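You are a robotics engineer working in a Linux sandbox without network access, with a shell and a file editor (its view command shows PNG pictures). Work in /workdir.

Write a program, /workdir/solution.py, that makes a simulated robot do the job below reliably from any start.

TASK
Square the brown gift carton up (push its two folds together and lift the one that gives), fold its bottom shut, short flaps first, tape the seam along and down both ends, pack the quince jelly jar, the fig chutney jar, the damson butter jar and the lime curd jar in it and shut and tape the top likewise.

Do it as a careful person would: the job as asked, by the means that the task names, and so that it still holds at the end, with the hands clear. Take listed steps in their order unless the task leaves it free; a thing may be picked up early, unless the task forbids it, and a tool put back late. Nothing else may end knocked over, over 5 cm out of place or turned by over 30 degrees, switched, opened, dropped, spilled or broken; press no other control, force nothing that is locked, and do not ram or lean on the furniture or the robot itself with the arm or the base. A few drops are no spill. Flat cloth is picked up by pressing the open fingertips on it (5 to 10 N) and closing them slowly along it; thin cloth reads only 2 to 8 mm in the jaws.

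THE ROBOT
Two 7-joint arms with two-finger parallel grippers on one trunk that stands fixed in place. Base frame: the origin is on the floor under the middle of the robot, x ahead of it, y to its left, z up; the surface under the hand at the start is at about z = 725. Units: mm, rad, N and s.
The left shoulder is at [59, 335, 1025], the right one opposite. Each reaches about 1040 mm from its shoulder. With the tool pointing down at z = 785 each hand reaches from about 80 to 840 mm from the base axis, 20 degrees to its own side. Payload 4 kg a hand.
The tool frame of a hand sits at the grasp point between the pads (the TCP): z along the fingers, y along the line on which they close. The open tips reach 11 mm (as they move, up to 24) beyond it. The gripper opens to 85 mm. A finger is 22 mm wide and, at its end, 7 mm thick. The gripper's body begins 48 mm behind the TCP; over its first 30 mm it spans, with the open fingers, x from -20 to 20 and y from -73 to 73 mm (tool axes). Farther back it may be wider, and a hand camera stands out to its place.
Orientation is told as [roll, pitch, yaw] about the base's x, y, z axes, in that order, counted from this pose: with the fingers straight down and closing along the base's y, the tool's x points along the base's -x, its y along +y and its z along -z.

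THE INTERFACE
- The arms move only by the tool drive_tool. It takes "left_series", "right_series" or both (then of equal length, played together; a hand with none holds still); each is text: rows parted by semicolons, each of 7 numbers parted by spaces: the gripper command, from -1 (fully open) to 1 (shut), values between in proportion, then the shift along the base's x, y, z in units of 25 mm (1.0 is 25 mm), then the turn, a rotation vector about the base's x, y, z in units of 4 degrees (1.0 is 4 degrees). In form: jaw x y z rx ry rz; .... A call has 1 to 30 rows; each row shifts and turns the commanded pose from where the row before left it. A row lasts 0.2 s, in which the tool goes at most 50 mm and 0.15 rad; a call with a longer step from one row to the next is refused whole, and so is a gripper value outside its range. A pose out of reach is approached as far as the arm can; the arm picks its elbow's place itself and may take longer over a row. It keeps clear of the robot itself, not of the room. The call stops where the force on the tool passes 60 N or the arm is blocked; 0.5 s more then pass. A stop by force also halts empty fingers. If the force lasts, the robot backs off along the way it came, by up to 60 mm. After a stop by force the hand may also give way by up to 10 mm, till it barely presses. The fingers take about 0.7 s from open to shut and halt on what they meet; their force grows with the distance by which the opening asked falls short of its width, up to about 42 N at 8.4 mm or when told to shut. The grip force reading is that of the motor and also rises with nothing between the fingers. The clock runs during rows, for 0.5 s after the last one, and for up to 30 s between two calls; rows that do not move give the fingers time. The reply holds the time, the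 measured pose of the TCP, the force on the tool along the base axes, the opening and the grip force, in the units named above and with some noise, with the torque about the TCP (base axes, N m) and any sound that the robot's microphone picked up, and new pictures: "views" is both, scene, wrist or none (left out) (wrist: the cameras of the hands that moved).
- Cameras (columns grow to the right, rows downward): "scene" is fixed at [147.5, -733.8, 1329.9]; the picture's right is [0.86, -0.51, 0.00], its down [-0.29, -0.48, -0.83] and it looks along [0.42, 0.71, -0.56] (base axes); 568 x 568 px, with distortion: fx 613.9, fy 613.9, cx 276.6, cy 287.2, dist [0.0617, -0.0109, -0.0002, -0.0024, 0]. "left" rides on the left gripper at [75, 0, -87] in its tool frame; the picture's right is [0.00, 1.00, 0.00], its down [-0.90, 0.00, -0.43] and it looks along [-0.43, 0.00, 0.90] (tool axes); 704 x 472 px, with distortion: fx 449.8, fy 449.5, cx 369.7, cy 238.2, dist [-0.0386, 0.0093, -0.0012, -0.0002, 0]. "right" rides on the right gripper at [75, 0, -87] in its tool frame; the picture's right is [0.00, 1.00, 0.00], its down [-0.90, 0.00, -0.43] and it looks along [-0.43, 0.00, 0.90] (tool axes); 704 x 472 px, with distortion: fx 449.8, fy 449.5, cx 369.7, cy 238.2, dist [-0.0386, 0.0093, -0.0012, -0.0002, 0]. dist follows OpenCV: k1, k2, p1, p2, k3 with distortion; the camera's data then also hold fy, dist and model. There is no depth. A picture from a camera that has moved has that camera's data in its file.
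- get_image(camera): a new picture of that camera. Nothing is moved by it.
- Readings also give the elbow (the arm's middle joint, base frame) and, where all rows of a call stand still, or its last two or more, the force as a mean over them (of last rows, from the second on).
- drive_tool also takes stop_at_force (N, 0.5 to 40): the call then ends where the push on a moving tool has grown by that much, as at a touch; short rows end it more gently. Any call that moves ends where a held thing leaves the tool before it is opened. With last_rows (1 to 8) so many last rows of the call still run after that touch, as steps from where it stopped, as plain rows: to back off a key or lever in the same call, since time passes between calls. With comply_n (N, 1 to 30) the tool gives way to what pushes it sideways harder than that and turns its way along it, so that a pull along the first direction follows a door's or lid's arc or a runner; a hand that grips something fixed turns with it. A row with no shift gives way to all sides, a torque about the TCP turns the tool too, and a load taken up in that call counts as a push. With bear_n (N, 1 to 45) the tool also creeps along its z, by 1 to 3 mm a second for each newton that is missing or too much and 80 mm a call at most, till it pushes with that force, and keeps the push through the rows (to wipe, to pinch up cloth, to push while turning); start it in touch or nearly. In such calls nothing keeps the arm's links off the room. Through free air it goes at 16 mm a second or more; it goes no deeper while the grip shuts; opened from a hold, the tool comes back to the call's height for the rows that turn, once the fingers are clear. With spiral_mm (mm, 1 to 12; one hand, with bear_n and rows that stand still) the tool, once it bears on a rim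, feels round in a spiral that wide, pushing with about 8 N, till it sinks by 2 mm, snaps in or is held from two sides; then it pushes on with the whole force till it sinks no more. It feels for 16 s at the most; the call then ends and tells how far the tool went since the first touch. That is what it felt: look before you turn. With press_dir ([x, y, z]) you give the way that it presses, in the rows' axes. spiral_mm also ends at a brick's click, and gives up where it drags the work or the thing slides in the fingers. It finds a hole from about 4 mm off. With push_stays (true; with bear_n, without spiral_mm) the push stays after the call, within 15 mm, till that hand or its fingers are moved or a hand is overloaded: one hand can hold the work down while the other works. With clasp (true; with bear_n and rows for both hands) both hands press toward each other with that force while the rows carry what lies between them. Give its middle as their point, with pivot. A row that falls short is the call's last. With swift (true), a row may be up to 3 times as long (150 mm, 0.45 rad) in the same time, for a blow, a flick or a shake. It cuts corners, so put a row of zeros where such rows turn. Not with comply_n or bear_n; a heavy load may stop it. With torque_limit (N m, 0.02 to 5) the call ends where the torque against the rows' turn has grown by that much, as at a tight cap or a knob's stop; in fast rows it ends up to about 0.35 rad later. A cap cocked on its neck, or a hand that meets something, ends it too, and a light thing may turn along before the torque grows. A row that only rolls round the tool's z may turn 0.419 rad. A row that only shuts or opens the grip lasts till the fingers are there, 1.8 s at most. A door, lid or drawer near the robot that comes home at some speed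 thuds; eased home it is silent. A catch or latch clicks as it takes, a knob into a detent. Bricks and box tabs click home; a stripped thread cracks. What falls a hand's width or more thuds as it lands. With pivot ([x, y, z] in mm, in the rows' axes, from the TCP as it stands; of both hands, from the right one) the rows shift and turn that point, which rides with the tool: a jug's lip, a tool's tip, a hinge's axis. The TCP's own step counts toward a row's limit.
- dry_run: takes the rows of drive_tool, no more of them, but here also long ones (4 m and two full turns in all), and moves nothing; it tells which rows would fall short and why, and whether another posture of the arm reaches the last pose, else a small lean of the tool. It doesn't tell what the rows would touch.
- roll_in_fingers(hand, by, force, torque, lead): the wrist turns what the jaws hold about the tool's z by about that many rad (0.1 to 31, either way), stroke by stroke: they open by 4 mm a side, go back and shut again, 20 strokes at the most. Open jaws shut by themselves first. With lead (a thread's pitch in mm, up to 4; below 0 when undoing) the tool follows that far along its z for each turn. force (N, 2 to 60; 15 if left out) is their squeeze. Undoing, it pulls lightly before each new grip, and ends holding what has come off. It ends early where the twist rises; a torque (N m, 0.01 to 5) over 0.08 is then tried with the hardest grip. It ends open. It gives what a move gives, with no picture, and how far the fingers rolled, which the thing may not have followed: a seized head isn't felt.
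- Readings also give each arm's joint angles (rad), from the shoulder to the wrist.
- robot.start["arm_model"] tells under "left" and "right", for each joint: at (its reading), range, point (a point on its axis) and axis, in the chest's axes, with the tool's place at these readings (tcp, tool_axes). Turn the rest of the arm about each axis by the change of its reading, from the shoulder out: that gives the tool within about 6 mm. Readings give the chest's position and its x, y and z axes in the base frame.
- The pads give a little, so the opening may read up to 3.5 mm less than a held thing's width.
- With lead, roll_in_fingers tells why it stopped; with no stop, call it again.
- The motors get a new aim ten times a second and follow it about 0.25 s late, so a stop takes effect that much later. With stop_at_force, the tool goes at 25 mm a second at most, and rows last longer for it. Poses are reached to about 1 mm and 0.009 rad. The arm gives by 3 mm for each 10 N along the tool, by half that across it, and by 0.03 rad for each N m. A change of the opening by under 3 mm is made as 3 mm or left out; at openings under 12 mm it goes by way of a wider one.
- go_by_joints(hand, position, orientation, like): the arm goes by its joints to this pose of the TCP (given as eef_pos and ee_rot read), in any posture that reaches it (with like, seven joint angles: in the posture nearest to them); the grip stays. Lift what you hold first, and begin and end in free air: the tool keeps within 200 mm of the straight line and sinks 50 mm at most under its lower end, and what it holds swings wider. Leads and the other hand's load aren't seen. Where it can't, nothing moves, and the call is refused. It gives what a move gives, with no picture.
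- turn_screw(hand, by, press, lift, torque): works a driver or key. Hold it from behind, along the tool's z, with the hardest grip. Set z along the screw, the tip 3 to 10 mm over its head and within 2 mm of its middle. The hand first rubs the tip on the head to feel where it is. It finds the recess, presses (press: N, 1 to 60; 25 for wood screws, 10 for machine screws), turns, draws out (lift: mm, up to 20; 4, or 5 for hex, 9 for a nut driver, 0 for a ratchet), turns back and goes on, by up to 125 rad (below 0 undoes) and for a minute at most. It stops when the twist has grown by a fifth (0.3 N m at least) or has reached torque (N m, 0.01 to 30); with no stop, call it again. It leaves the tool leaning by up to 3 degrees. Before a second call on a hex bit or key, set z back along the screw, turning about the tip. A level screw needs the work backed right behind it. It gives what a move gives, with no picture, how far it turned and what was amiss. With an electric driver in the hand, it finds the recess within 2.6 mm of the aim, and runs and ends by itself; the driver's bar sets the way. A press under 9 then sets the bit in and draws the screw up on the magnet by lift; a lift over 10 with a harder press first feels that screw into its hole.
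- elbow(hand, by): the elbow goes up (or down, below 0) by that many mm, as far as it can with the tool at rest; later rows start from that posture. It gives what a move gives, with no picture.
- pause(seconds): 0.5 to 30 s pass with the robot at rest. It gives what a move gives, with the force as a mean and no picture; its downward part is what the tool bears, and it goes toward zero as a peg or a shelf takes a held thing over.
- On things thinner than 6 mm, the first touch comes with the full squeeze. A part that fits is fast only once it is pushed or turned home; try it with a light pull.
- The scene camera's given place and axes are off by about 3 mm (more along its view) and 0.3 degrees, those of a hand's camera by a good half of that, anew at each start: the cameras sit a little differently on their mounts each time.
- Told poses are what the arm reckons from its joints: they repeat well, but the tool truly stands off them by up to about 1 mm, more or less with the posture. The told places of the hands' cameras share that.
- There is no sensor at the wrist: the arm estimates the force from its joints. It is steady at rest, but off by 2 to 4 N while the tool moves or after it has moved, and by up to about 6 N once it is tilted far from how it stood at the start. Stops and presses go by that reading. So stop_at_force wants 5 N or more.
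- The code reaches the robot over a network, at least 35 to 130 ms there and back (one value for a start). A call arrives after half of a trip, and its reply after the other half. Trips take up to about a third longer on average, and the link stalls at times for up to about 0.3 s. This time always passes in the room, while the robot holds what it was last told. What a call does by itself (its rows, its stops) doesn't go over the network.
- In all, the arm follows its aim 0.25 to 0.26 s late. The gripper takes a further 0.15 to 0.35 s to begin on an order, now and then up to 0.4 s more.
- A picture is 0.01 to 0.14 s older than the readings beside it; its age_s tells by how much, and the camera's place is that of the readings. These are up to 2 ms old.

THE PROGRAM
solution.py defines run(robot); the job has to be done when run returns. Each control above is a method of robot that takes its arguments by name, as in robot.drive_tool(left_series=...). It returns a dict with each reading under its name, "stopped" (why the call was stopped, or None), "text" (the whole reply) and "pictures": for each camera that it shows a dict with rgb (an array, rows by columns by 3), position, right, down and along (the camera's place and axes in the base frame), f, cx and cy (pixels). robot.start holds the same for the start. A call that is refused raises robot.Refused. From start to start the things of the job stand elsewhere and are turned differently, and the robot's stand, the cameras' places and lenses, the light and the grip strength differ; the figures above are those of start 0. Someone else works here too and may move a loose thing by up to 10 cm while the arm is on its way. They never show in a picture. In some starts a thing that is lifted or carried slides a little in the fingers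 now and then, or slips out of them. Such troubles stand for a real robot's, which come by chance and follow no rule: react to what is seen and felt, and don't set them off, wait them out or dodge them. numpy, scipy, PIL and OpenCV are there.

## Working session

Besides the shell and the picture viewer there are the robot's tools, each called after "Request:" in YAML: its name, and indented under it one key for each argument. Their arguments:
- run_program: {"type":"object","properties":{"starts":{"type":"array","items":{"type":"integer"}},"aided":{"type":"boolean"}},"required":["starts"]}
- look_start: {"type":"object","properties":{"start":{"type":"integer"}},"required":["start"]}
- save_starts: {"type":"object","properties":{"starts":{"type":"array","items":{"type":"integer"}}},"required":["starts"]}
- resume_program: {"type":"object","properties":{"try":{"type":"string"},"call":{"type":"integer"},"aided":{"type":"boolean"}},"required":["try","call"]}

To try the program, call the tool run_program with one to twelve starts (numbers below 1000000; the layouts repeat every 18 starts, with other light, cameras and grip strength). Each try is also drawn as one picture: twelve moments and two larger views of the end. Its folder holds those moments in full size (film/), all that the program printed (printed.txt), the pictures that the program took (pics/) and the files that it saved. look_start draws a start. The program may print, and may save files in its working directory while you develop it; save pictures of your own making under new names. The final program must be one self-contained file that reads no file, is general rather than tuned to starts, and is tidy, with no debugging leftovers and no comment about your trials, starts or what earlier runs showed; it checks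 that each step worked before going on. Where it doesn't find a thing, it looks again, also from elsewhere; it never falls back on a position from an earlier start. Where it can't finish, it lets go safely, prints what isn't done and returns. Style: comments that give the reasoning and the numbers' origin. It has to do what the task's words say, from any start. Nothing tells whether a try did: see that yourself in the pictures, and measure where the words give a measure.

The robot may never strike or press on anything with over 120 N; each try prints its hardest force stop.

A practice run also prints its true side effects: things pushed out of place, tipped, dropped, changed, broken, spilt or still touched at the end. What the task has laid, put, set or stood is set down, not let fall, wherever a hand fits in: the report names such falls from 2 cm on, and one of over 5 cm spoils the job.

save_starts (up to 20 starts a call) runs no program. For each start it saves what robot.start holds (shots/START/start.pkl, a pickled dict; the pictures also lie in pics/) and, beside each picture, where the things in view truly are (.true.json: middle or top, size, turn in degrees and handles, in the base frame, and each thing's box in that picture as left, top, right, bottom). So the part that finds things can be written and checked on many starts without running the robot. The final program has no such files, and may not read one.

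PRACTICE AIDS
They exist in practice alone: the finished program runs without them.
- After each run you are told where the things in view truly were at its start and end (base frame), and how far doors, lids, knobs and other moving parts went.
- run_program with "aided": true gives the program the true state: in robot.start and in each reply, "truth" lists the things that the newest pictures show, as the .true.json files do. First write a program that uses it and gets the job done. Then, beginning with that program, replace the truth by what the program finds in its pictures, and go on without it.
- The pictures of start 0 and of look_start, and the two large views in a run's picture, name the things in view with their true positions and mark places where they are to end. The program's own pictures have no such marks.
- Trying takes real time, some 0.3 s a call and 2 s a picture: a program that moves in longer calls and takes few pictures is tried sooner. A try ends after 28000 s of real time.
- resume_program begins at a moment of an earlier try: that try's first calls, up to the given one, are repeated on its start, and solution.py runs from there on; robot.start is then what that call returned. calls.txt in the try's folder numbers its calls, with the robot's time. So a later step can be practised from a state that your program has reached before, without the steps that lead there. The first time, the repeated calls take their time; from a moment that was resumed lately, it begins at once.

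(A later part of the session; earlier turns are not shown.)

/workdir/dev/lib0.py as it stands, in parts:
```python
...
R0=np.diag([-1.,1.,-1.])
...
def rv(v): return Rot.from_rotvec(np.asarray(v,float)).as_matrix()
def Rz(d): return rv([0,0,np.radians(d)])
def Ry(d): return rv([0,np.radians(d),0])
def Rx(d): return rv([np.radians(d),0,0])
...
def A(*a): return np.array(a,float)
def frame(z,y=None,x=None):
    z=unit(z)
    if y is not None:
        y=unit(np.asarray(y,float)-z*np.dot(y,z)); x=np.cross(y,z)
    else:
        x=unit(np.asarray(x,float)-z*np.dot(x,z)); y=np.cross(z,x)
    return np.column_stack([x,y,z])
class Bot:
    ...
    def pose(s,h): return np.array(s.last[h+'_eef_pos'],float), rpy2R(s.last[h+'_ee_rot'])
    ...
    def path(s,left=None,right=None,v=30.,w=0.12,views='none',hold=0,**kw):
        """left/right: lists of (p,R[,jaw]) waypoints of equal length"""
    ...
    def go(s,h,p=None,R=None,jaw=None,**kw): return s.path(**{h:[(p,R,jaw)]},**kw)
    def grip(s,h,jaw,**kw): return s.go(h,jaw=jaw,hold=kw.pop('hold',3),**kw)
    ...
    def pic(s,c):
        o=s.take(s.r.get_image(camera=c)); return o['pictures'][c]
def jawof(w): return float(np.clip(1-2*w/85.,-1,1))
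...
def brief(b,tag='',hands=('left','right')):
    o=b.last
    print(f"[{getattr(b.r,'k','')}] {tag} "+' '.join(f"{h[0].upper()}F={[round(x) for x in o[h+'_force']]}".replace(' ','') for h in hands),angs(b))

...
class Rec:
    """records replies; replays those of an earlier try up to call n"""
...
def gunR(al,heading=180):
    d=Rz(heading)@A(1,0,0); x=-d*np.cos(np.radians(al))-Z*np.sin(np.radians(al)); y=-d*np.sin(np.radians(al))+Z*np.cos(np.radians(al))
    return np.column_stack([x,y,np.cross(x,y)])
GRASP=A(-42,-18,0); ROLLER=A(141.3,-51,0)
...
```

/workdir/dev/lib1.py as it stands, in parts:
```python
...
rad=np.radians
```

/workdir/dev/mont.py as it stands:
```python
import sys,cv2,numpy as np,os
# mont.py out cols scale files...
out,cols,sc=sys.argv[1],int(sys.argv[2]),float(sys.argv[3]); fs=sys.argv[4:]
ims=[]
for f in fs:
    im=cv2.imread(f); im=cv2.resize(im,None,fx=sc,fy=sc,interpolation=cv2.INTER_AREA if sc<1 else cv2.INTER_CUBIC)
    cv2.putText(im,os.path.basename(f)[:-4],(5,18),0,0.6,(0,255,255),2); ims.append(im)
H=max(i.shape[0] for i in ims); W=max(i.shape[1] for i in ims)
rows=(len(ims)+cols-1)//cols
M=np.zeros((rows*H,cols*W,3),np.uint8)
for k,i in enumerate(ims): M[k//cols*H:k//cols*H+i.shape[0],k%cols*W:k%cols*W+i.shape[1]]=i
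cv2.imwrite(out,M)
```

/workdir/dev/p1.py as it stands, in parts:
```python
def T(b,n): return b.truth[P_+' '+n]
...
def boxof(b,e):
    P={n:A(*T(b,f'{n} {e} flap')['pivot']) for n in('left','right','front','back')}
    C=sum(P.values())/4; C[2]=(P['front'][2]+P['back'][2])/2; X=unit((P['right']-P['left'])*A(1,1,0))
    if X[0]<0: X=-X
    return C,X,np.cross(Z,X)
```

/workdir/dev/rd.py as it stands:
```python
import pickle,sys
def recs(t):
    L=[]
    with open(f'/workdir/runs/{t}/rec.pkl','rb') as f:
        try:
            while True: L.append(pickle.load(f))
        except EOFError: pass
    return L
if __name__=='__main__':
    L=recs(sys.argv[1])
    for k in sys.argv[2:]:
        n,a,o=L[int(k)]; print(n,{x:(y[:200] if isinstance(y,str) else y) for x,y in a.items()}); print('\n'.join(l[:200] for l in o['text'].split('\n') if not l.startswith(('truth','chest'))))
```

Request:
resume_program:
  try: "042_start17"
  call: 124
  aided: true

```text
start 17: the program ran to its end; ended at 472 s after 60 calls; force stops 0; side effects: pc carton back top is still touched; pc carton front top is still touched; picture: runs/043_start17/film.png
truly, at the start (base frame, mm): brown gift carton middle [478.0, -160.0, 727.0], turned -97.0 degrees; quince jelly jar middle [424.0, 155.0, 760.0], turned -123.0 degrees; brown gift carton inside top [436.0, -154.0, 798.0], turned -97.0 degrees; fig chutney jar middle [393.0, 75.0, 760.0], turned -114.0 degrees; damson butter jar middle [508.0, 123.0, 760.0], turned -105.0 degrees; lime curd jar middle [476.0, 42.0, 760.0], turned -96.0 degrees; yellow jar tray middle [450.0, 99.0, 731.0], turned -111.0 degrees; brown gift carton back wall middle [460.0, -298.0, 736.0], turned to 178.0 degrees (shut 90.0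, open 0.0); brown gift carton left wall middle [481.0, -135.0, 733.0], turned to 2.0 degrees (shut 90.0, open 0.0); brown gift carton left top flap middle [560.0, -145.0, 733.0], turned to 0.0 degrees (shut 90.0, open 0.0); brown gift carton back top flap middle [543.0, -309.0, 736.0], turned to 0.0 degrees (shut 90.0, open 0.0); brown gift carton front top flap middle [561.0, -171.0, 727.0], turned to 0.0 degrees (shut 90.0, open 0.0); brown gift carton right wall middle [457.0, -324.0, 729.0], turned to 2.0 degrees (shut 90.0, open 0.0); brown gift carton right top flap middle [536.0, -334.0, 729.0], turned to -0.0 degrees (shut 90.0, open 0.0); brown gift carton left bottom flap middle [402.0, -124.0, 733.0], turned to 0.0 degrees (shut 90.0, open 0.0); brown gift carton back bottom flap middle [377.0, -288.0, 736.0], turned to 0.0 degrees (shut 90.0, open 0.0)
truly, at the end (base frame, mm): brown gift carton middle [487.0, -273.0, 775.0], turned -178.0 degrees; quince jelly jar middle [483.0, -238.0, 759.0], turned -122.0 degrees; brown gift carton inside top [485.0, -202.0, 733.0], turned -178.0 degrees; fig chutney jar middle [479.0, -168.0, 759.0], turned -114.0 degrees; damson butter jar middle [541.0, -202.0, 763.0], turned -103.0 degrees; lime curd jar middle [432.0, -205.0, 763.0], turned -98.0 degrees; brown gift carton right top flap middle [420.0, -203.0, 819.0], turned to 89.5 degrees (shut 90.0, open 0.0); brown gift carton back top flap middle [477.0, -166.0, 826.0], turned to 84.7 degrees (shut 90.0, open 0.0); brown gift carton front top flap middle [486.0, -238.0, 827.0], turned to 83.7 degrees (shut 90.0, open 0.0); brown gift carton right wall middle [384.0, -206.0, 775.0], turned to 87.3 degrees (shut 90.0, open 0.0); brown gift carton back wall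 middle [475.0, -130.0, 775.0], turned to 92.7 degrees (shut 90.0, open 0.0); brown gift carton left top flap middle [542.0, -201.0, 819.0], turned to 89.5 degrees (shut 90.0, open 0.0); brown gift carton right bottom flap middle [420.0, -203.0, 730.0], turned to 89.7 degrees (shut 90.0, open 0.0); brown gift carton back bottom flap middle [477.0, -166.0, 727.0], turned to 90.0 degrees (shut 90.0, open 0.0); brown gift carton front bottom flap middle [486.0, -238.0, 727.0], turned to 90.0 degrees (shut 90.0, open 0.0); brown gift carton left bottom flap middle [542.0, -201.0, 730.0], turned to 89.7 degrees (shut 90.0, open 0.0)
truly, parts that move: brown gift carton back wall turns from 90 (shut) to 0 (open) degrees: 178 at the start, 92.7 to 178 on the way, 92.7 at the end; brown gift carton left wall turns from 90 (shut) to 0 (open) degrees: 2 at the start, 2 to 87.3 on the way, 87.3 at the end; brown gift carton left top flap turns from 90 (shut) to 0 (open) degrees: 0 at the start, -1.4 to 100.7 on the way, 89.5 at the end; brown gift carton back top flap turns from 90 (shut) to 0 (open) degrees: 0 at the start, -63.8 to 86.8 on the way, 84.7 at the end; brown gift carton front top flap turns from 90 (shut) to 0 (open) degrees: 0 at the start, -66.9 to 87.3 on the way, 83.7 at the end; brown gift carton right wall turns from 90 (shut) to 0 (open) degrees: 2 at the start, 2 to 87.3 on the way, 87.3 at the end; brown gift carton right top flap turns from 90 (shut) to 0 (open) degrees: -0 at the start, -0 to 100.9 on the way, 89.5 at the end; brown gift carton left bottom flap turns from 90 (shut) to 0 (open) degrees: 0 at the start, 0 to 90 on the way, 89.7 at the end
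62.0], 'yaw': -104.0, 'tilt': 0, 'foot_top_z': [732.0, 794.0]} [ 531. -199.  790.]
lime curd 49.6 17.2
[36] over LF=[-1,4,12] RF=[1,0,0] c=[487, -272, 775] yaw=-178 tilt=90 LW=87 BW=93 b:90,90,90,90 t:-1,1,-37,-35 
   # stopped in row 1 (left hand): the force on the tool changed by as much as was asked; the commanded pose now lies on the row's line, as far along as the tool got
   z [ 0.62610387 -1.2043473  16.5       ]
[39] out LF=[1,0,0] RF=[1,1,1] c=[487, -272, 775] yaw=-178 tilt=90 LW=87 BW=93 b:90,90,90,90 t:-1,1,-37,-35 
    {'name': 'lime curd jar', 'centre': [432.0, -203.0, 763.0], 'size': [50.0, 50.0, 62.0], 'yaw': -98.0, 'tilt': 0, 'foot_top_z': [732.0, 794.0]} [ 431. -202.  790.]
[ 481.25 -200.75  823.  ] [ 0.99952208  0.03091305 -0.        ]
[44] ready LF=[1,0,2] RF=[1,0,2] c=[487, -272, 775] yaw=-178 tilt=90 LW=87 BW=93 b:90,90,90,90 t:-1,1,-37,-35 
[45] short LF=[-2,0,5] RF=[4,1,4] c=[487, -272, 775] yaw=-178 tilt=90 LW=87 BW=93 b:90,90,90,90 t:42,43,-37,-35 
[46] short LF=[5,1,6] RF=[-2,2,6] c=[487, -272, 775] yaw=-178 tilt=90 LW=87 BW=93 b:90,90,90,90 t:100,99,-37,-35 
[48] short off LF=[3,1,-1] RF=[2,1,1] c=[487, -272, 775] yaw=-178 tilt=90 LW=87 BW=93 b:90,90,90,90 t:58,58,-37,-35 
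[ 481.25 -200.75  823.  ] [ 0.99952208  0.03091305 -0.        ]
[52] L holds LF=[0,0,7] RF=[1,2,1] c=[487, -272, 775] yaw=-178 tilt=90 LW=87 BW=93 b:90,90,90,90 t:99,99,-37,-35 
[53] R long LF=[1,0,7] RF=[1,-1,4] c=[487, -272, 775] yaw=-178 tilt=90 LW=87 BW=93 b:90,90,90,90 t:100,99,28,-35 
[54] R long LF=[1,0,7] RF=[1,-3,9] c=[487, -272, 775] yaw=-178 tilt=90 LW=87 BW=93 b:90,90,90,90 t:100,99,84,-35 
[ 481.25 -200.5   823.  ] [ 0.99966804  0.02576464 -0.        ]
[56] L out LF=[1,0,0] RF=[1,-3,8] c=[487, -272, 775] yaw=-178 tilt=90 LW=87 BW=93 b:90,90,90,90 t:90,89,86,-35 
[57] L ready LF=[1,2,1] RF=[1,-3,8] c=[487, -272, 775] yaw=-178 tilt=90 LW=87 BW=93 b:90,90,90,90 t:90,89,86,-35 
   clearance -6
[58] L long LF=[1,5,5] RF=[2,-3,7] c=[487, -273, 775] yaw=-178 tilt=90 LW=87 BW=93 b:90,90,90,90 t:90,90,86,83 
   clearance -3
   # stopped in row 1 (left hand): the force on the tool changed by as much as was asked; the commanded pose now lies on the row's line, as far along as the tool got
[59] L press LF=[2,4,4] RF=[1,0,6] c=[487, -273, 775] yaw=-178 tilt=90 LW=87 BW=93 b:90,90,90,90 t:90,90,87,87 
[-2.52573649 -0.97257053  2.74371499]
   clearance 2
[60] R off LF=[1,3,6] RF=[0,0,2] c=[487, -273, 775] yaw=-178 tilt=90 LW=87 BW=93 b:90,90,90,90 t:90,90,84,85
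```

```bash
cd /workdir/runs/043_start17; cut -c1-200 printed.txt | head -36; ls pics | grep png | tr '\n' ' '
```

```text
[2] in LF=[3,0,0] RF=[-1,2,2] c=[487, -272, 775] yaw=-178 tilt=90 LW=87 BW=93 b:90,90,90,90 t:-1,-0,1,1 
[3] splay LF=[2,-7,1] RF=[0,8,4] c=[486, -272, 775] yaw=-178 tilt=90 LW=87 BW=93 b:90,90,90,90 t:-1,-0,-32,-31 
[4] splay LF=[1,-4,3] RF=[0,6,6] c=[486, -272, 775] yaw=-178 tilt=90 LW=87 BW=93 b:90,90,90,90 t:-1,-0,-66,-63 
[6] off LF=[2,0,-2] RF=[0,1,2] c=[487, -272, 775] yaw=-178 tilt=90 LW=87 BW=93 b:90,90,90,90 t:-1,-0,-37,-35 
[8] rest LF=[1,0,1] RF=[2,2,1] c=[487, -272, 775] yaw=-178 tilt=90 LW=87 BW=93 b:90,90,90,90 t:-1,-0,-37,-35 
quince jelly 49.2 17.7
[13] over LF=[1,2,0] RF=[2,1,1] c=[487, -272, 775] yaw=-178 tilt=90 LW=87 BW=93 b:90,90,90,90 t:-1,-0,-37,-35 
   # stopped in row 1 (left hand): the force on the tool changed by as much as was asked; the commanded pose now lies on the row's line, as far along as the tool got
   z [ 0.01244252 -0.56690096 -3.7       ]
[16] out LF=[2,1,0] RF=[2,1,1] c=[487, -272, 775] yaw=-178 tilt=90 LW=87 BW=93 b:90,90,90,90 t:-1,-0,-37,-35 
    {'name': 'quince jelly jar', 'centre': [483.0, -237.0, 760.0], 'size': [50.0, 50.0, 62.0], 'yaw': -123.0, 'tilt': 0, 'foot_top_z': [728.0, 791.0]} [ 483. -236.  790.]
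fig chutney 49.9 17.8
[21] over LF=[2,1,0] RF=[2,1,1] c=[487, -272, 775] yaw=-178 tilt=90 LW=87 BW=93 b:90,90,90,90 t:-1,-0,-37,-35 
   # stopped in row 1 (left hand): the force on the tool changed by as much as was asked; the commanded pose now lies on the row's line, as far along as the tool got
   z [-1.16804311 -0.83327271 -4.4       ]
[24] out LF=[2,0,0] RF=[2,1,1] c=[487, -272, 775] yaw=-178 tilt=90 LW=87 BW=93 b:90,90,90,90 t:-1,-0,-37,-35 
    {'name': 'fig chutney jar', 'centre': [480.0, -167.0, 760.0], 'size': [50.0, 50.0, 62.0], 'yaw': -115.0, 'tilt': 0, 'foot_top_z': [728.0, 791.0]} [ 480. -166.  790.]
damson butter 49.6 17.8
[28] over LF=[0,2,7] RF=[1,0,0] c=[487, -272, 775] yaw=-178 tilt=90 LW=87 BW=93 b:90,90,90,90 t:-1,-0,-37,-35 
   # stopped in row 1 (left hand): the force on the tool changed by as much as was asked; the commanded pose now lies on the row's line, as far along as the tool got
   z [ 5.27389613 -1.4956527  14.6       ]
[31] out LF=[1,0,0] RF=[1,0,0] c=[487, -272, 775] yaw=-178 tilt=90 LW=87 BW=93 b:90,90,90,90 t:-1,-0,-37,-35 
    {'name': 'damson butter jar', 'centre': [541.0, -202.0, 763.0], 'size': [50.0, 50.0, 62.0], 'yaw': -104.0, 'tilt': 0, 'foot_top_z': [732.0, 794.0]} [ 531. -199.  790.]
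lime curd 49.6 17.2
[36] over LF=[-1,4,12] RF=[1,0,0] c=[487, -272, 775] yaw=-178 tilt=90 LW=87 BW=93 b:90,90,90,90 t:-1,1,-37,-35 
   # stopped in row 1 (left hand): the force on the tool changed by as much as was asked; the commanded pose now lies on the row's line, as far along as the tool got
   z [ 0.62610387 -1.2043473  16.5       ]
[39] out LF=[1,0,0] RF=[1,1,1] c=[487, -272, 775] yaw=-178 tilt=90 LW=87 BW=93 b:90,90,90,90 t:-1,1,-37,-35 
    {'name': 'lime curd jar', 'centre': [432.0, -203.0, 763.0], 'size': [50.0, 50.0, 62.0], 'yaw': -98.0, 'tilt': 0, 'foot_top_z': [732.0, 794.0]} [ 431. -202.  790.]
[ 481.25 -200.75  823.  ] [ 0.99952208  0.03091305 -0.        ]
[44] ready LF=[1,0,2] RF=[1,0,2] c=[487, -272, 775] yaw=-178 tilt=90 LW=87 BW=93 b:90,90,90,90 t:-1,1,-37,-35 
[45] short LF=[-2,0,5] RF=[4,1,4] c=[487, -272, 775] yaw=-178 tilt=90 LW=87 BW=93 b:90,90,90,90 t:42,43,-37,-35 
[46] short LF=[5,1,6] RF=[-2,2,6] c=[487, -272, 775] yaw=-178 tilt=90 LW=87 BW=93 b:90,90,90,90 t:100,99,-37,-35 
[48] short off LF=[3,1,-1] RF=[2,1,1] c=[487, -272, 775] yaw=-178 tilt=90 LW=87 BW=93 b:90,90,90,90 t:58,58,-37,-35 
[ 481.25 -200.75  823.  ] [ 0.99952208  0.03091305 -0.        ]
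[52] L holds LF=[0,0,7] RF=[1,2,1] c=[487, -272, 775] yaw=-178 tilt=90 LW=87 BW=93 b:90,90,90,90 t:99,99,-37,-35 
175_scene.png 176_scene.png 177_scene.png 178_scene.png 179_scene.png 181_scene.png 183_scene.png 185_left.png 188_scene.png 191_left.png 191_scene.png 193_left.png 196_scene.png 199_left.png 199_scene.png 200_left.png 203_scene.png 206_left.png 206_scene.png 208_left.png 211_scene.png 214_left.png 214_scene.png 216_scene.png 220_scene.png 221_scene.png 223_scene.png 227_scene.png 228_scene.png 229_scene.png 231_scene.png 233_scene.png 235_scene.png 
```

```bash
cd /workdir/dev; P=../runs/043_start17/pics; python3 mont.py ../tmp/m.png 3 0.7 $P/185_left.png $P/203_scene.png $P/211_scene.png $P/199_left.png $P/206_left.png $P/214_left.png; python3 rd.py 043_start17 28 29 36 37 | grep "left_\|stopped" | cut -c1-150
```

```text
drive_tool {'views': 'scene', 'left_series': '-0.0588 0.0000 0.0000 1.0514 0.0000 0.0000 0.0000;-0.0588 0.0000 0.0000 1.0514 0.0000 0.0000 0.0000;-0.0
left_eef_pos: [534.2, -199.6, 804.4]
left_ee_rot: [-0.011, -0.024, 0.033]
left_force: [0.2, 2.2, 7.2]
left_wrist_torque: [-0.04, -0.34, 0.13]
left_grip_width: 49.6
left_grip_force: 17.6
left_joint angles: [0.731, 1.26, -0.534, 0.525, 0.527, 1.401, 2.112]
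left_elbow: [361.0, 68.1, 1156.8]
drive_tool {'views': 'none', 'left_series': '-0.0588 0.0000 0.0000 -0.6400 0.0000 0.0000 0.0000', 'stop_at_force': 6}
left_eef_pos: [536.5, -200.7, 804.1]
left_ee_rot: [-0.019, -0.04, 0.037]
left_force: [1.1, -0.7, 1.7]
left_wrist_torque: [0.22, 0.21, -0.17]
left_grip_width: 49.6
left_grip_force: 17.5
left_joint angles: [0.728, 1.248, -0.529, 0.553, 0.531, 1.372, 2.1]
left_elbow: [361.0, 69.9, 1161.0]
stopped in row 1 (left hand): the force on the tool changed by as much as was asked; the commanded pose now lies on the row's line, as far along as th
drive_tool {'views': 'scene', 'left_series': '-0.0588 0.0000 0.0000 1.0514 0.0000 0.0000 0.0000;-0.0588 0.0000 0.0000 1.0514 0.0000 0.0000 0.0000;-0.0
left_eef_pos: [431.4, -203.9, 805.3]
left_ee_rot: [0.012, -0.004, -3.111]
left_force: [-0.9, 4.2, 11.7]
left_wrist_torque: [-0.46, 0.79, 0.03]
left_grip_width: 49.6
left_grip_force: 18.0
left_joint angles: [0.949, 1.03, -0.016, 0.956, 0.005, 1.148, -0.991]
left_elbow: [273.8, 40.1, 1241.1]
drive_tool {'views': 'none', 'left_series': '-0.0588 0.0000 0.0000 -0.6400 0.0000 0.0000 0.0000', 'stop_at_force': 6}
left_eef_pos: [431.9, -203.5, 806.0]
left_ee_rot: [0.012, 0.0, -3.11]
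left_force: [-0.3, 0.9, 2.3]
left_wrist_torque: [-0.03, 0.01, -0.01]
left_grip_width: 49.6
left_grip_force: 18.0
left_joint angles: [0.951, 1.026, -0.014, 0.962, 0.007, 1.143, -0.991]
left_elbow: [273.1, 40.1, 1243.1]
stopped in row 1 (left hand): the force on the tool changed by as much as was asked; the commanded pose now lies on the row's line, as far along as th
```

View /workdir/tmp/m.png

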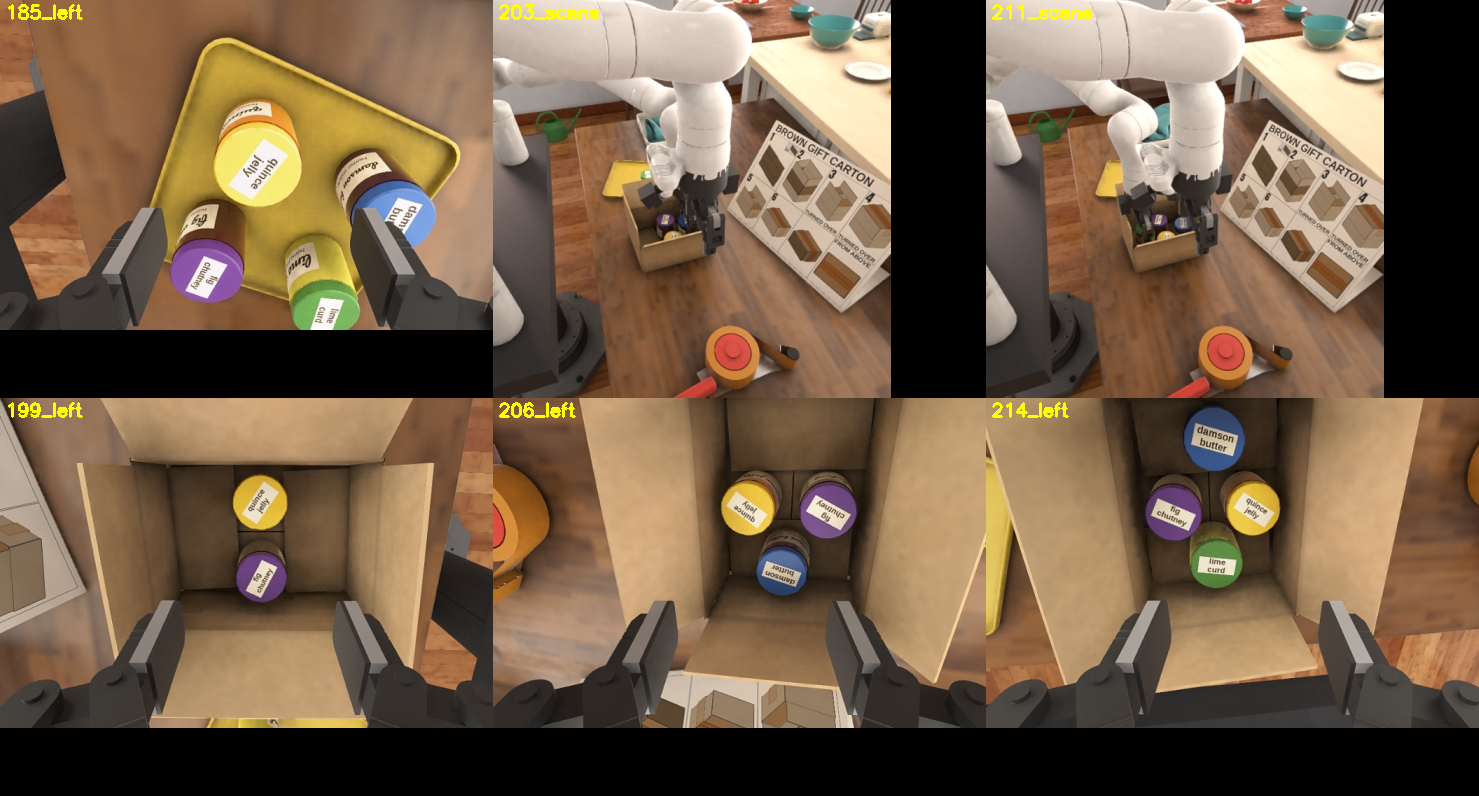

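```bash
cd /workdir/dev; cat > e30.py <<'E'
RG=Rz(180)@R0
def gunpose(c,al,heading=180):
    G=gunR(al,heading); return (np.asarray(c,float)+G@(GRASP-ROLLER),G@RG)
def tape(b,e):
    C,X,Y=boxof(b,e); hd=180+np.degrees(np.arctan2(X[1],X[0])); C=C+Z*1.75
    for k in range(3):
        b.go('left',b.cmd['left'][0]-Z*2,hold=2); brief(b,'Lpress')
        if b.last['left_force'][2]>12: break
    g=b.truth['red tape gun']; gyaw=g['yaw']; G0=Rz(gyaw); gc=A(*g['centre']); pg=gc+G0@GRASP
    b.path(right=[(A(500,-450,1000),Rz(-225)@R0),(None,RG),(pg+Z*120,G0@RG,jawof(50)),(pg,G0@RG)]); b.grip('right',1)
    PV=A(141.3,-51,-29); pv=gc+G0@PV
    def up(t,lift=0):
        G=Rz(gyaw+(-20-gyaw)*t)@Ry(25*t*t)@Rx(75*t); return (pv+Z*(12*np.sqrt(1-G[2,2]**2)+lift)+G@(GRASP-PV),G@RG)
    b.path(right=[up(t) for t in(.1,.2,.3,.45,.6,.8,1)]+[(up(1,100)[0],Rz(-20)@Ry(35)@Rx(90)@RG)],w=0.08)
    P=lambda x,z,al:gunpose(C+X*x+Z*z,al,hd)
    def mv(L,**kw):
        o=b.path(right=[P(*a) for a in L],**kw); p,R=b.pose('right'); r=p+R@RG.T@(ROLLER-GRASP)-C
        brief(b,f"{L[-1]} rol={r@X:.1f},{r[2]:.1f} T={o['right_wrist_torque'][1]} w={o['right_grip_width']}"); return o
    p,R=P(128,60,100)
    b.path(right=[(A(500,-450,1050),Ry(60)@Rx(90)@RG),(p-Y*100,R),(p,R)])
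    o=mv([(128,-52,102),(120,-52,102)],hold=2,views='scene'); T0=o['right_wrist_torque'][1]
    for x in(112,108,104,100,97):
        o=mv([(x,-52,102)],v=4,hold=1)
        if T0-o['right_wrist_torque'][1]>0.95: break
    for z in(-40,-28,-16,-6): mv([(x,z,102)],v=4)
    mv([(104,-3,102),(109,2,102),(108,9,102),(101,14,100),(93,14,95),(91,10,90)],v=4,hold=1)
    for x in(75,50,25): mv([(x,10,90)],v=6,hold=1)
    p,R=b.cmd['left']; RL=rv(X*rad(-40))@frame(-Z,x=-X); pl=C-X*65+Y*50-RL@A(0,7,24)
    b.path(left=[(p+Z*60,R),(pl+Z*60+Y*20,RL,1),(pl+Z*4,RL)],hold=1); F0=b.last['left_force'][2]
    for d in(-2,-4,-6,-8):
        b.go('left',pl+Z*d,v=3,hold=1); brief(b,f'L side {d}')
        if b.last['left_force'][2]-F0>13: break
    for a in[(0,8.5,75),(-25,6.5,60),(-50,5,50),(-75,5,35),(-90,5,20)]: mv([a],v=6,hold=1)
    mv([(-98,7,20),(-104,3,20),(-106,-4,20),(-104,-10,20)],v=4,hold=1)
    for z in(-25,-40,-60): mv([(-102,z,20)],v=5,hold=1)
    mv([(-125,-60,20),(-125,-35,40),(-118,-28,55),(-118,-28,70)],v=8)
    for x in(-114,-111,-108):
        if 'snap' in mv([(x,-28,70)],v=3,hold=1)['text']: break
    b.path(right=[P(-135,-25,70),P(-135,50,70)])
    p,R=b.cmd['left']; b.go('left',p-R[:,2]*100); brief(b,'L off')
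    b.path(right=[(A(450,-420,1130),Ry(60)@Rx(90)@RG),(A(500,-450,1050),None),(up(1,100)[0],Rz(-20)@Ry(35)@Rx(90)@RG),up(1,10)])
    b.path(right=[up(t) for t in(1,.8,.6,.45,.3,.2,.1,0)],w=0.08,v=12)
    b.grip('right',jawof(50)); b.go('right',b.cmd['right'][0]+Z*250,views='both'); print(b.truth['red tape gun'])
    b.go('left',C-X*160+Z*130,R0,-1,views='wrist'); b.go('left',A(450,150,1050))
    b.go('right',C+X*170+Z*170,RG,-1,views='wrist'); brief(b)
def run(robot):
    b=Bot(Rec(robot)); b.jaw['left']=jawof(50); b.pic('scene'); b.truth['red tape gun']=dict(centre=[487,-570,754],yaw=11.); tape(b,'top')
E
cat lib0.py lib1.py p1.py p2b.py e30.py > ../solution.py; tail -1 ../runs/043_start17/calls.txt
```

```text
184 472.4 s drive_tool
```

Request:
resume_program:
  try: "043_start17"
  call: 184
  aided: true

```text
start 17: the program crashed; ended at 560 s after 41 calls; force stops 0; side effects: pc gun is still touched; picture: runs/044_start17/film.png
truly, at the start (base frame, mm): brown gift carton middle [478.0, -160.0, 727.0], turned -97.0 degrees; quince jelly jar middle [424.0, 155.0, 760.0], turned -123.0 degrees; brown gift carton inside top [436.0, -154.0, 798.0], turned -97.0 degrees; fig chutney jar middle [393.0, 75.0, 760.0], turned -114.0 degrees; damson butter jar middle [508.0, 123.0, 760.0], turned -105.0 degrees; lime curd jar middle [476.0, 42.0, 760.0], turned -96.0 degrees; yellow jar tray middle [450.0, 99.0, 731.0], turned -111.0 degrees; brown gift carton back wall middle [460.0, -298.0, 736.0], turned to 178.0 degrees (shut 90.0, open 0.0); brown gift carton left wall middle [481.0, -135.0, 733.0], turned to 2.0 degrees (shut 90.0, open 0.0); brown gift carton left top flap middle [560.0, -145.0, 733.0], turned to 0.0 degrees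 (shut 90.0, open 0.0); brown gift carton back top flap middle [543.0, -309.0, 736.0], turned to 0.0 degrees (shut 90.0, open 0.0); brown gift carton front top flap middle [561.0, -171.0, 727.0], turned to 0.0 degrees (shut 90.0, open 0.0); brown gift carton right wall middle [457.0, -324.0, 729.0], turned to 2.0 degrees (shut 90.0, open 0.0); brown gift carton right top flap middle [536.0, -334.0, 729.0], turned to -0.0 degrees (shut 90.0, open 0.0); brown gift carton left bottom flap middle [402.0, -124.0, 733.0], turned to 0.0 degrees (shut 90.0, open 0.0); brown gift carton back bottom flap middle [377.0, -288.0, 736.0], turned to 0.0 degrees (shut 90.0, open 0.0)
truly, at the end (base frame, mm): brown gift carton middle [487.0, -273.0, 775.0], turned -178.0 degrees; red tape gun middle [530.0, -571.0, 858.0], turned -22.0 degrees; brown gift carton back top flap middle [477.0, -166.0, 823.0], turned to 89.7 degrees (shut 90.0, open 0.0); brown gift carton right top flap middle [420.0, -203.0, 819.0], turned to 89.7 degrees (shut 90.0, open 0.0); brown gift carton back wall middle [475.0, -130.0, 775.0], turned to 92.7 degrees (shut 90.0, open 0.0); brown gift carton right wall middle [384.0, -206.0, 775.0], turned to 87.3 degrees (shut 90.0, open 0.0); brown gift carton front top flap middle [486.0, -238.0, 823.0], turned to 89.7 degrees (shut 90.0, open 0.0); brown gift carton left top flap middle [542.0, -201.0, 819.0], turned to 89.7 degrees (shut 90.0, open 0.0); brown gift carton back bottom flap middle [477.0, -166.0, 727.0], turned to 90.0 degrees (shut 90.0, open 0.0); brown gift carton left wall middle [578.0, -198.0, 775.0], turned to 87.3 degrees (shut 90.0, open 0.0); yellow jar tray middle [450.0, 99.0, 731.0], turned -111.0 degrees; parcel leaflet middle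 [839.0, -294.0, 858.0], turned -72.0 degrees
truly, parts that move: brown gift carton back wall turns from 90 (shut) to 0 (open) degrees: 178 at the start, 92.7 to 178 on the way, 92.7 at the end; brown gift carton left wall turns from 90 (shut) to 0 (open) degrees: 2 at the start, 2 to 87.3 on the way, 87.3 at the end; brown gift carton left top flap turns from 90 (shut) to 0 (open) degrees: 0 at the start, -2.9 to 100.7 on the way, 89.7 at the end; brown gift carton back top flap turns from 90 (shut) to 0 (open) degrees: 0 at the start, -63.8 to 90 on the way, 89.7 at the end; brown gift carton front top flap turns from 90 (shut) to 0 (open) degrees: 0 at the start, -66.9 to 89.7 on the way, 89.7 at the end; brown gift carton right wall turns from 90 (shut) to 0 (open) degrees: 2 at the start, 2 to 87.3 on the way, 87.3 at the end; brown gift carton right top flap turns from 90 (shut) to 0 (open) degrees: -0 at the start, -0 to 100.9 on the way, 89.7 at the end; brown gift carton left bottom flap turns from 90 (shut) to 0 (open) degrees: 0 at the start, 0 to 0 on the way, 0 at the end
ip
[32] (-90, 5, 20) rol=-90.0,8.6 T=-0.54 w=22.3 LF=[0,2,7] RF=[0,-1,2] c=[487, -273, 775] yaw=-178 tilt=90 LW=87 BW=93 b:?,?,90,90 t:90,90,90,90 
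   # heard: rip
[33] (-104, -10, 20) rol=-109.3,-14.4 T=0.69 w=22.1 LF=[1,2,7] RF=[-6,-1,-3] c=[487, -273, 775] yaw=-178 tilt=90 LW=87 BW=93 b:?,?,90,90 t:90,90,90,90 
   # heard: rip
[34] (-102, -25, 20) rol=-108.2,-30.9 T=0.84 w=22.3 LF=[1,2,7] RF=[-8,0,-2] c=[487, -273, 775] yaw=-178 tilt=90 LW=87 BW=93 b:?,?,90,90 t:90,90,90,90 
   # heard: rip
[35] (-102, -40, 20) rol=-108.3,-45.5 T=0.76 w=22.3 LF=[0,2,7] RF=[-8,0,-2] c=[487, -273, 775] yaw=-178 tilt=90 LW=87 BW=93 b:?,?,90,90 t:90,90,90,90 
   # heard: snap, rip
[36] (-102, -60, 20) rol=-108.2,-65.7 T=0.77 w=22.3 LF=[1,2,7] RF=[-9,1,-2] c=[487, -273, 775] yaw=-178 tilt=90 LW=87 BW=93 b:?,?,90,90 t:90,90,90,90 
[37] (-118, -28, 70) rol=-118.1,-26.4 T=0.2 w=22.3 LF=[0,2,7] RF=[-2,2,-3] c=[487, -273, 775] yaw=-178 tilt=90 LW=87 BW=93 b:?,?,90,90 t:90,90,90,90 
   # heard: snap
[38] (-114, -28, 70) rol=-117.5,-26.9 T=0.67 w=22.3 LF=[0,2,7] RF=[-5,1,-2] c=[487, -273, 775] yaw=-178 tilt=90 LW=87 BW=93 b:?,?,90,90 t:90,90,90,90 
[40] L off LF=[1,0,-1] RF=[-2,0,-4] c=[487, -273, 775] yaw=-178 tilt=90 LW=87 BW=93 b:?,?,90,90 t:90,90,90,90 
solution.py:296: RuntimeWarning: invalid value encountered in sqrt
  G=Rz(gyaw+(-20-gyaw)*t)@Ry(25*t*t)@Rx(75*t); return (pv+Z*(12*np.sqrt(1-G[2,2]**2)+lift)+G@(GRASP-PV),G@RG)
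Traceback (most recent call last):
  File "solution.py", line 330, in run
    b=Bot(Rec(robot)); b.jaw['left']=jawof(50); b.pic('scene'); b.truth['red tape gun']=dict(centre=[487,-570,754],yaw=11.); tape(b,'top')
                                                                                                                             ~~~~^^^^^^^^^
  File "solution.py", line 325, in tape
    b.path(right=[up(t) for t in(1,.8,.6,.45,.3,.2,.1,0)],w=0.08,v=12)
    ~~~~~~^^^^^^^^^^^^^^^^^^^^^^^^^^^^^^^^^^^^^^^^^^^^^^^^^^^^^^^^^^^^
  File "solution.py", line 167, in path2
    return _path(s,left=left,right=right,**kw)
  File "solution.py", line 47, in path
    n=max(n,int(np.ceil(np.linalg.norm(dp)/v-1e-6)),int(np.ceil(np.linalg.norm(dr)/w-1e-6)))
            ~~~^^^^^^^^^^^^^^^^^^^^^^^^^^^^^^^^^^^^
ValueError: cannot convert float NaN to integer
```

```bash
cd /workdir/runs/044_start17; sed -e 's/c=\[.*//' printed.txt | head -62; tail -1 calls.txt
```

```text
[2] Lpress LF=[1,3,7] RF=[0,0,2] 
[3] Lpress LF=[1,4,8] RF=[0,1,2] 
[4] Lpress LF=[0,4,9] RF=[0,0,2] 
[9] (120, -52, 102) rol=120.0,-53.0 T=0.05 w=22.1 LF=[0,3,9] RF=[-1,0,-4] 
[10] (112, -52, 102) rol=112.0,-52.3 T=0.0 w=22.1 LF=[0,3,9] RF=[-1,0,-2] 
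[11] (108, -52, 102) rol=110.5,-53.3 T=-0.32 w=22.1 LF=[0,3,9] RF=[1,1,-2] 
[12] (104, -52, 102) rol=109.2,-54.1 T=-0.44 w=22.1 LF=[0,3,9] RF=[3,1,-4] 
   # heard: rip
[13] (100, -52, 102) rol=106.4,-53.6 T=-0.77 w=22.3 LF=[0,3,9] RF=[4,0,-2] 
[14] (97, -52, 102) rol=104.6,-53.9 T=-0.67 w=22.3 LF=[0,3,9] RF=[4,0,-3] 
   # heard: snap, rip
[15] (97, -40, 102) rol=103.6,-42.2 T=-0.86 w=22.8 LF=[0,3,9] RF=[3,2,-3] 
   # heard: rip
[16] (97, -28, 102) rol=103.8,-30.9 T=-0.76 w=22.8 LF=[0,3,9] RF=[3,2,-2] 
[17] (97, -16, 102) rol=103.3,-18.3 T=-0.74 w=22.8 LF=[0,3,9] RF=[3,1,-3] 
   # heard: rip
[18] (97, -6, 102) rol=103.4,-8.7 T=-0.76 w=22.8 LF=[0,3,9] RF=[3,0,-3] 
   # heard: rip
   # stopped in row 16 (left hand): the held thing left the tool; the commanded pose is now the measured one
[19] (91, 10, 90) rol=92.1,13.9 T=0.04 w=22.1 LF=[1,3,3] RF=[-2,0,0] 
   # heard: rip
[20] (75, 10, 90) rol=74.3,13.4 T=0.18 w=22.1 LF=[0,2,2] RF=[-1,1,6] 
   # heard: rip
[21] (50, 10, 90) rol=48.8,13.2 T=0.24 w=22.1 LF=[0,2,2] RF=[-1,1,7] 
   # heard: rip
[22] (25, 10, 90) rol=24.5,13.3 T=0.33 w=22.1 LF=[0,2,2] RF=[0,0,8] 
[24] L side -2 LF=[1,1,-2] RF=[0,1,8] 
[25] L side -4 LF=[2,0,1] RF=[0,1,8] 
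[26] L side -6 LF=[1,1,4] RF=[0,1,7] 
[27] L side -8 LF=[0,2,6] RF=[0,1,7] 
   # heard: rip, rip
[28] (0, 8.5, 75) rol=-0.3,12.4 T=-0.17 w=22.1 LF=[1,2,6] RF=[-1,0,8] 
   # heard: rip
[29] (-25, 6.5, 60) rol=-24.3,10.9 T=-0.32 w=22.1 LF=[0,2,7] RF=[-1,1,5] 
   # heard: rip, rip
[30] (-50, 5, 50) rol=-48.1,10.5 T=-0.62 w=22.3 LF=[0,2,7] RF=[0,0,6] 
   # heard: rip
[31] (-75, 5, 35) rol=-72.5,8.9 T=-0.46 w=22.3 LF=[1,2,7] RF=[-2,0,3] 
   # heard: rip
[32] (-90, 5, 20) rol=-90.0,8.6 T=-0.54 w=22.3 LF=[0,2,7] RF=[0,-1,2] 
   # heard: rip
[33] (-104, -10, 20) rol=-109.3,-14.4 T=0.69 w=22.1 LF=[1,2,7] RF=[-6,-1,-3] 
   # heard: rip
[34] (-102, -25, 20) rol=-108.2,-30.9 T=0.84 w=22.3 LF=[1,2,7] RF=[-8,0,-2] 
   # heard: rip
[35] (-102, -40, 20) rol=-108.3,-45.5 T=0.76 w=22.3 LF=[0,2,7] RF=[-8,0,-2] 
   # heard: snap, rip
[36] (-102, -60, 20) rol=-108.2,-65.7 T=0.77 w=22.3 LF=[1,2,7] RF=[-9,1,-2] 
[37] (-118, -28, 70) rol=-118.1,-26.4 T=0.2 w=22.3 LF=[0,2,7] RF=[-2,2,-3] 
   # heard: snap
[38] (-114, -28, 70) rol=-117.5,-26.9 T=0.67 w=22.3 LF=[0,2,7] RF=[-5,1,-2] 
[40] L off LF=[1,0,-1] RF=[-2,0,-4] 
solution.py:296: RuntimeWarning: invalid value encountered in sqrt
  G=Rz(gyaw+(-20-gyaw)*t)@Ry(25*t*t)@Rx(75*t); return (pv+Z*(12*np.sqrt(1-G[2,2]**2)+lift)+G@(GRASP-PV),G@RG)
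Traceback (most recent call last):
  File "solution.py", line 330, in run
    b=Bot(Rec(robot)); b.jaw['left']=jawof(50); b.pic('scene'); b.truth['red tape gun']=dict(centre=[487,-570,754],yaw=11.); tape(b,'top')
                                                                                                                             ~~~~^^^^^^^^^
225 559.7 s drive_tool
```

```bash
cd /workdir/dev; cat > e31.py <<'E'
RG=Rz(180)@R0
def run(robot):
    b=Bot(Rec(robot)); b.jaw['right']=1; C=A(481,-201,825); X=A(1,0,0)
    gyaw=11.; gc=A(487,-570,754); PV=A(141.3,-51,-29); pv=gc+Rz(gyaw)@PV
    def up(t,lift=0):
        G=Rz(gyaw+(-20-gyaw)*t)@Ry(25*t*t)@Rx(75*t); return (pv+Z*(12*np.hypot(*G[2,:2])+lift)+G@(GRASP-PV),G@RG)
    b.path(right=[up(t) for t in(1,.8,.6,.45,.3,.2,.1,0)],w=0.08,v=12)
    b.grip('right',jawof(50)); b.go('right',b.cmd['right'][0]+Z*250,views='both'); print(b.truth['red tape gun'])
    b.go('left',C-X*150+Z*130,R0,-1,views='wrist'); b.go('left',C+A(0,130,100),Rz(90)@R0);b.go('left',C+A(0,0,130),Rz(90)@R0,views='wrist'); b.go('left',A(450,150,1050))
    b.go('right',C+X*170+Z*170,RG,-1,views='wrist'); brief(b)
    b.go('right',C+X*150+Z*90,Ry(10)@RG,-1,views='wrist'); brief(b)
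    b.go('right',C+X*100+Z*200,RG,-1,views='wrist'); brief(b)
E
cat lib0.py lib1.py p1.py p2b.py e31.py > ../solution.py
```

```text
(no output)
```

Request:
resume_program:
  try: "044_start17"
  call: 225
  aided: true

```text
start 17: the program ran to its end; ended at 587 s after 10 calls; force stops 0; side effects: none; picture: runs/045_start17/film.png
truly, at the start (base frame, mm): brown gift carton middle [478.0, -160.0, 727.0], turned -97.0 degrees; quince jelly jar middle [424.0, 155.0, 760.0], turned -123.0 degrees; brown gift carton inside top [436.0, -154.0, 798.0], turned -97.0 degrees; fig chutney jar middle [393.0, 75.0, 760.0], turned -114.0 degrees; damson butter jar middle [508.0, 123.0, 760.0], turned -105.0 degrees; lime curd jar middle [476.0, 42.0, 760.0], turned -96.0 degrees; yellow jar tray middle [450.0, 99.0, 731.0], turned -111.0 degrees; brown gift carton back wall middle [460.0, -298.0, 736.0], turned to 178.0 degrees (shut 90.0, open 0.0); brown gift carton left wall middle [481.0, -135.0, 733.0], turned to 2.0 degrees (shut 90.0, open 0.0); brown gift carton left top flap middle [560.0, -145.0, 733.0], turned to 0.0 degrees (shut 90.0, open 0.0); brown gift carton back top flap middle [543.0, -309.0, 736.0], turned to 0.0 degrees (shut 90.0, open 0.0); brown gift carton front top flap middle [561.0, -171.0, 727.0], turned to 0.0 degrees (shut 90.0, open 0.0); brown gift carton right wall middle [457.0, -324.0, 729.0], turned to 2.0 degrees (shut 90.0, open 0.0); brown gift carton right top flap middle [536.0, -334.0, 729.0], turned to -0.0 degrees (shut 90.0, open 0.0); brown gift carton left bottom flap middle [402.0, -124.0, 733.0], turned to 0.0 degrees (shut 90.0, open 0.0); brown gift carton back bottom flap middle [377.0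, -288.0, 736.0], turned to 0.0 degrees (shut 90.0, open 0.0)
truly, at the end (base frame, mm): brown gift carton middle [487.0, -273.0, 775.0], turned -178.0 degrees; brown gift carton left top flap middle [542.0, -201.0, 819.0], turned to 89.7 degrees (shut 90.0, open 0.0); brown gift carton front top flap middle [486.0, -238.0, 823.0], turned to 89.7 degrees (shut 90.0, open 0.0); brown gift carton back top flap middle [477.0, -166.0, 823.0], turned to 89.7 degrees (shut 90.0, open 0.0); brown gift carton left wall middle [578.0, -198.0, 775.0], turned to 87.3 degrees (shut 90.0, open 0.0); brown gift carton right top flap middle [420.0, -203.0, 819.0], turned to 89.7 degrees (shut 90.0, open 0.0); brown gift carton back wall middle [475.0, -130.0, 775.0], turned to 92.7 degrees (shut 90.0, open 0.0); brown gift carton right wall middle [384.0, -206.0, 775.0], turned to 87.3 degrees (shut 90.0, open 0.0); yellow jar tray middle [450.0, 99.0, 731.0], turned -111.0 degrees; parcel leaflet middle [839.0, -294.0, 858.0], turned -72.0 degrees; teal shorts middle [660.0, 363.0, 761.0], its own corners (two of the hem, then the upper outer ends) [[621.0, 315.0, 730.0], [731.0, 335.0, 730.0], [748.0, 312.0, 754.0], [618.0, 272.0, 734.0]], the middle of its top edge [746.0, 355.0, 774.0], 20% lying open; shallow washing tub middle [670.0, 365.0, 743.0], turned 0.0 degrees
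truly, parts that move: brown gift carton back wall turns from 90 (shut) to 0 (open) degrees: 178 at the start, 92.7 to 178 on the way, 92.7 at the end; brown gift carton left wall turns from 90 (shut) to 0 (open) degrees: 2 at the start, 2 to 87.3 on the way, 87.3 at the end; brown gift carton left top flap turns from 90 (shut) to 0 (open) degrees: 0 at the start, 0 to 89.7 on the way, 89.7 at the end; brown gift carton back top flap turns from 90 (shut) to 0 (open) degrees: 0 at the start, 0 to 90 on the way, 89.7 at the end; brown gift carton front top flap turns from 90 (shut) to 0 (open) degrees: 0 at the start, 0 to 89.7 on the way, 89.7 at the end; brown gift carton right wall turns from 90 (shut) to 0 (open) degrees: 2 at the start, 2 to 87.3 on the way, 87.3 at the end; brown gift carton right top flap turns from 90 (shut) to 0 (open) degrees: -0 at the start, -0 to 89.7 on the way, 89.7 at the end; brown gift carton left bottom flap turns from 90 (shut) to 0 (open) degrees: 0 at the start, 0 to 0 on the way, 0 at the end
{'name': 'red tape gun', 'centre': [487.0, -571.0, 754.0], 'size': [307.0, 125.0, 58.0], 'yaw': 11.0, 'tilt': 0, 'foot_top_z': [725.0, 783.0], 'handles': [[399.0, -607.0, 754.0]]}
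[8]  LF=[1,1,-1] RF=[1,1,2] c=[487, -273, 775] yaw=-178 tilt=90 LW=87 BW=93 t:90,90,90,90 
[9]  LF=[2,0,-2] RF=[2,1,2] c=[487, -273, 775] yaw=-178 tilt=90 LW=87 BW=93 t:90,90,90,90 
[10]  LF=[2,-1,-1] RF=[1,1,1] c=[487, -273, 775] yaw=-178 tilt=90 LW=87 BW=93 t:90,90,90,90
```

```bash
cd /workdir/dev; P=../runs/045_start17/pics; ls $P | grep png | tr '\n' ' '; python3 mont.py ../tmp/m.png 3 0.72 $(ls $P/*.png | tail -6)
```

```text
294_right.png 294_scene.png 295_left.png 297_left.png 299_right.png 300_right.png 301_right.png 
```

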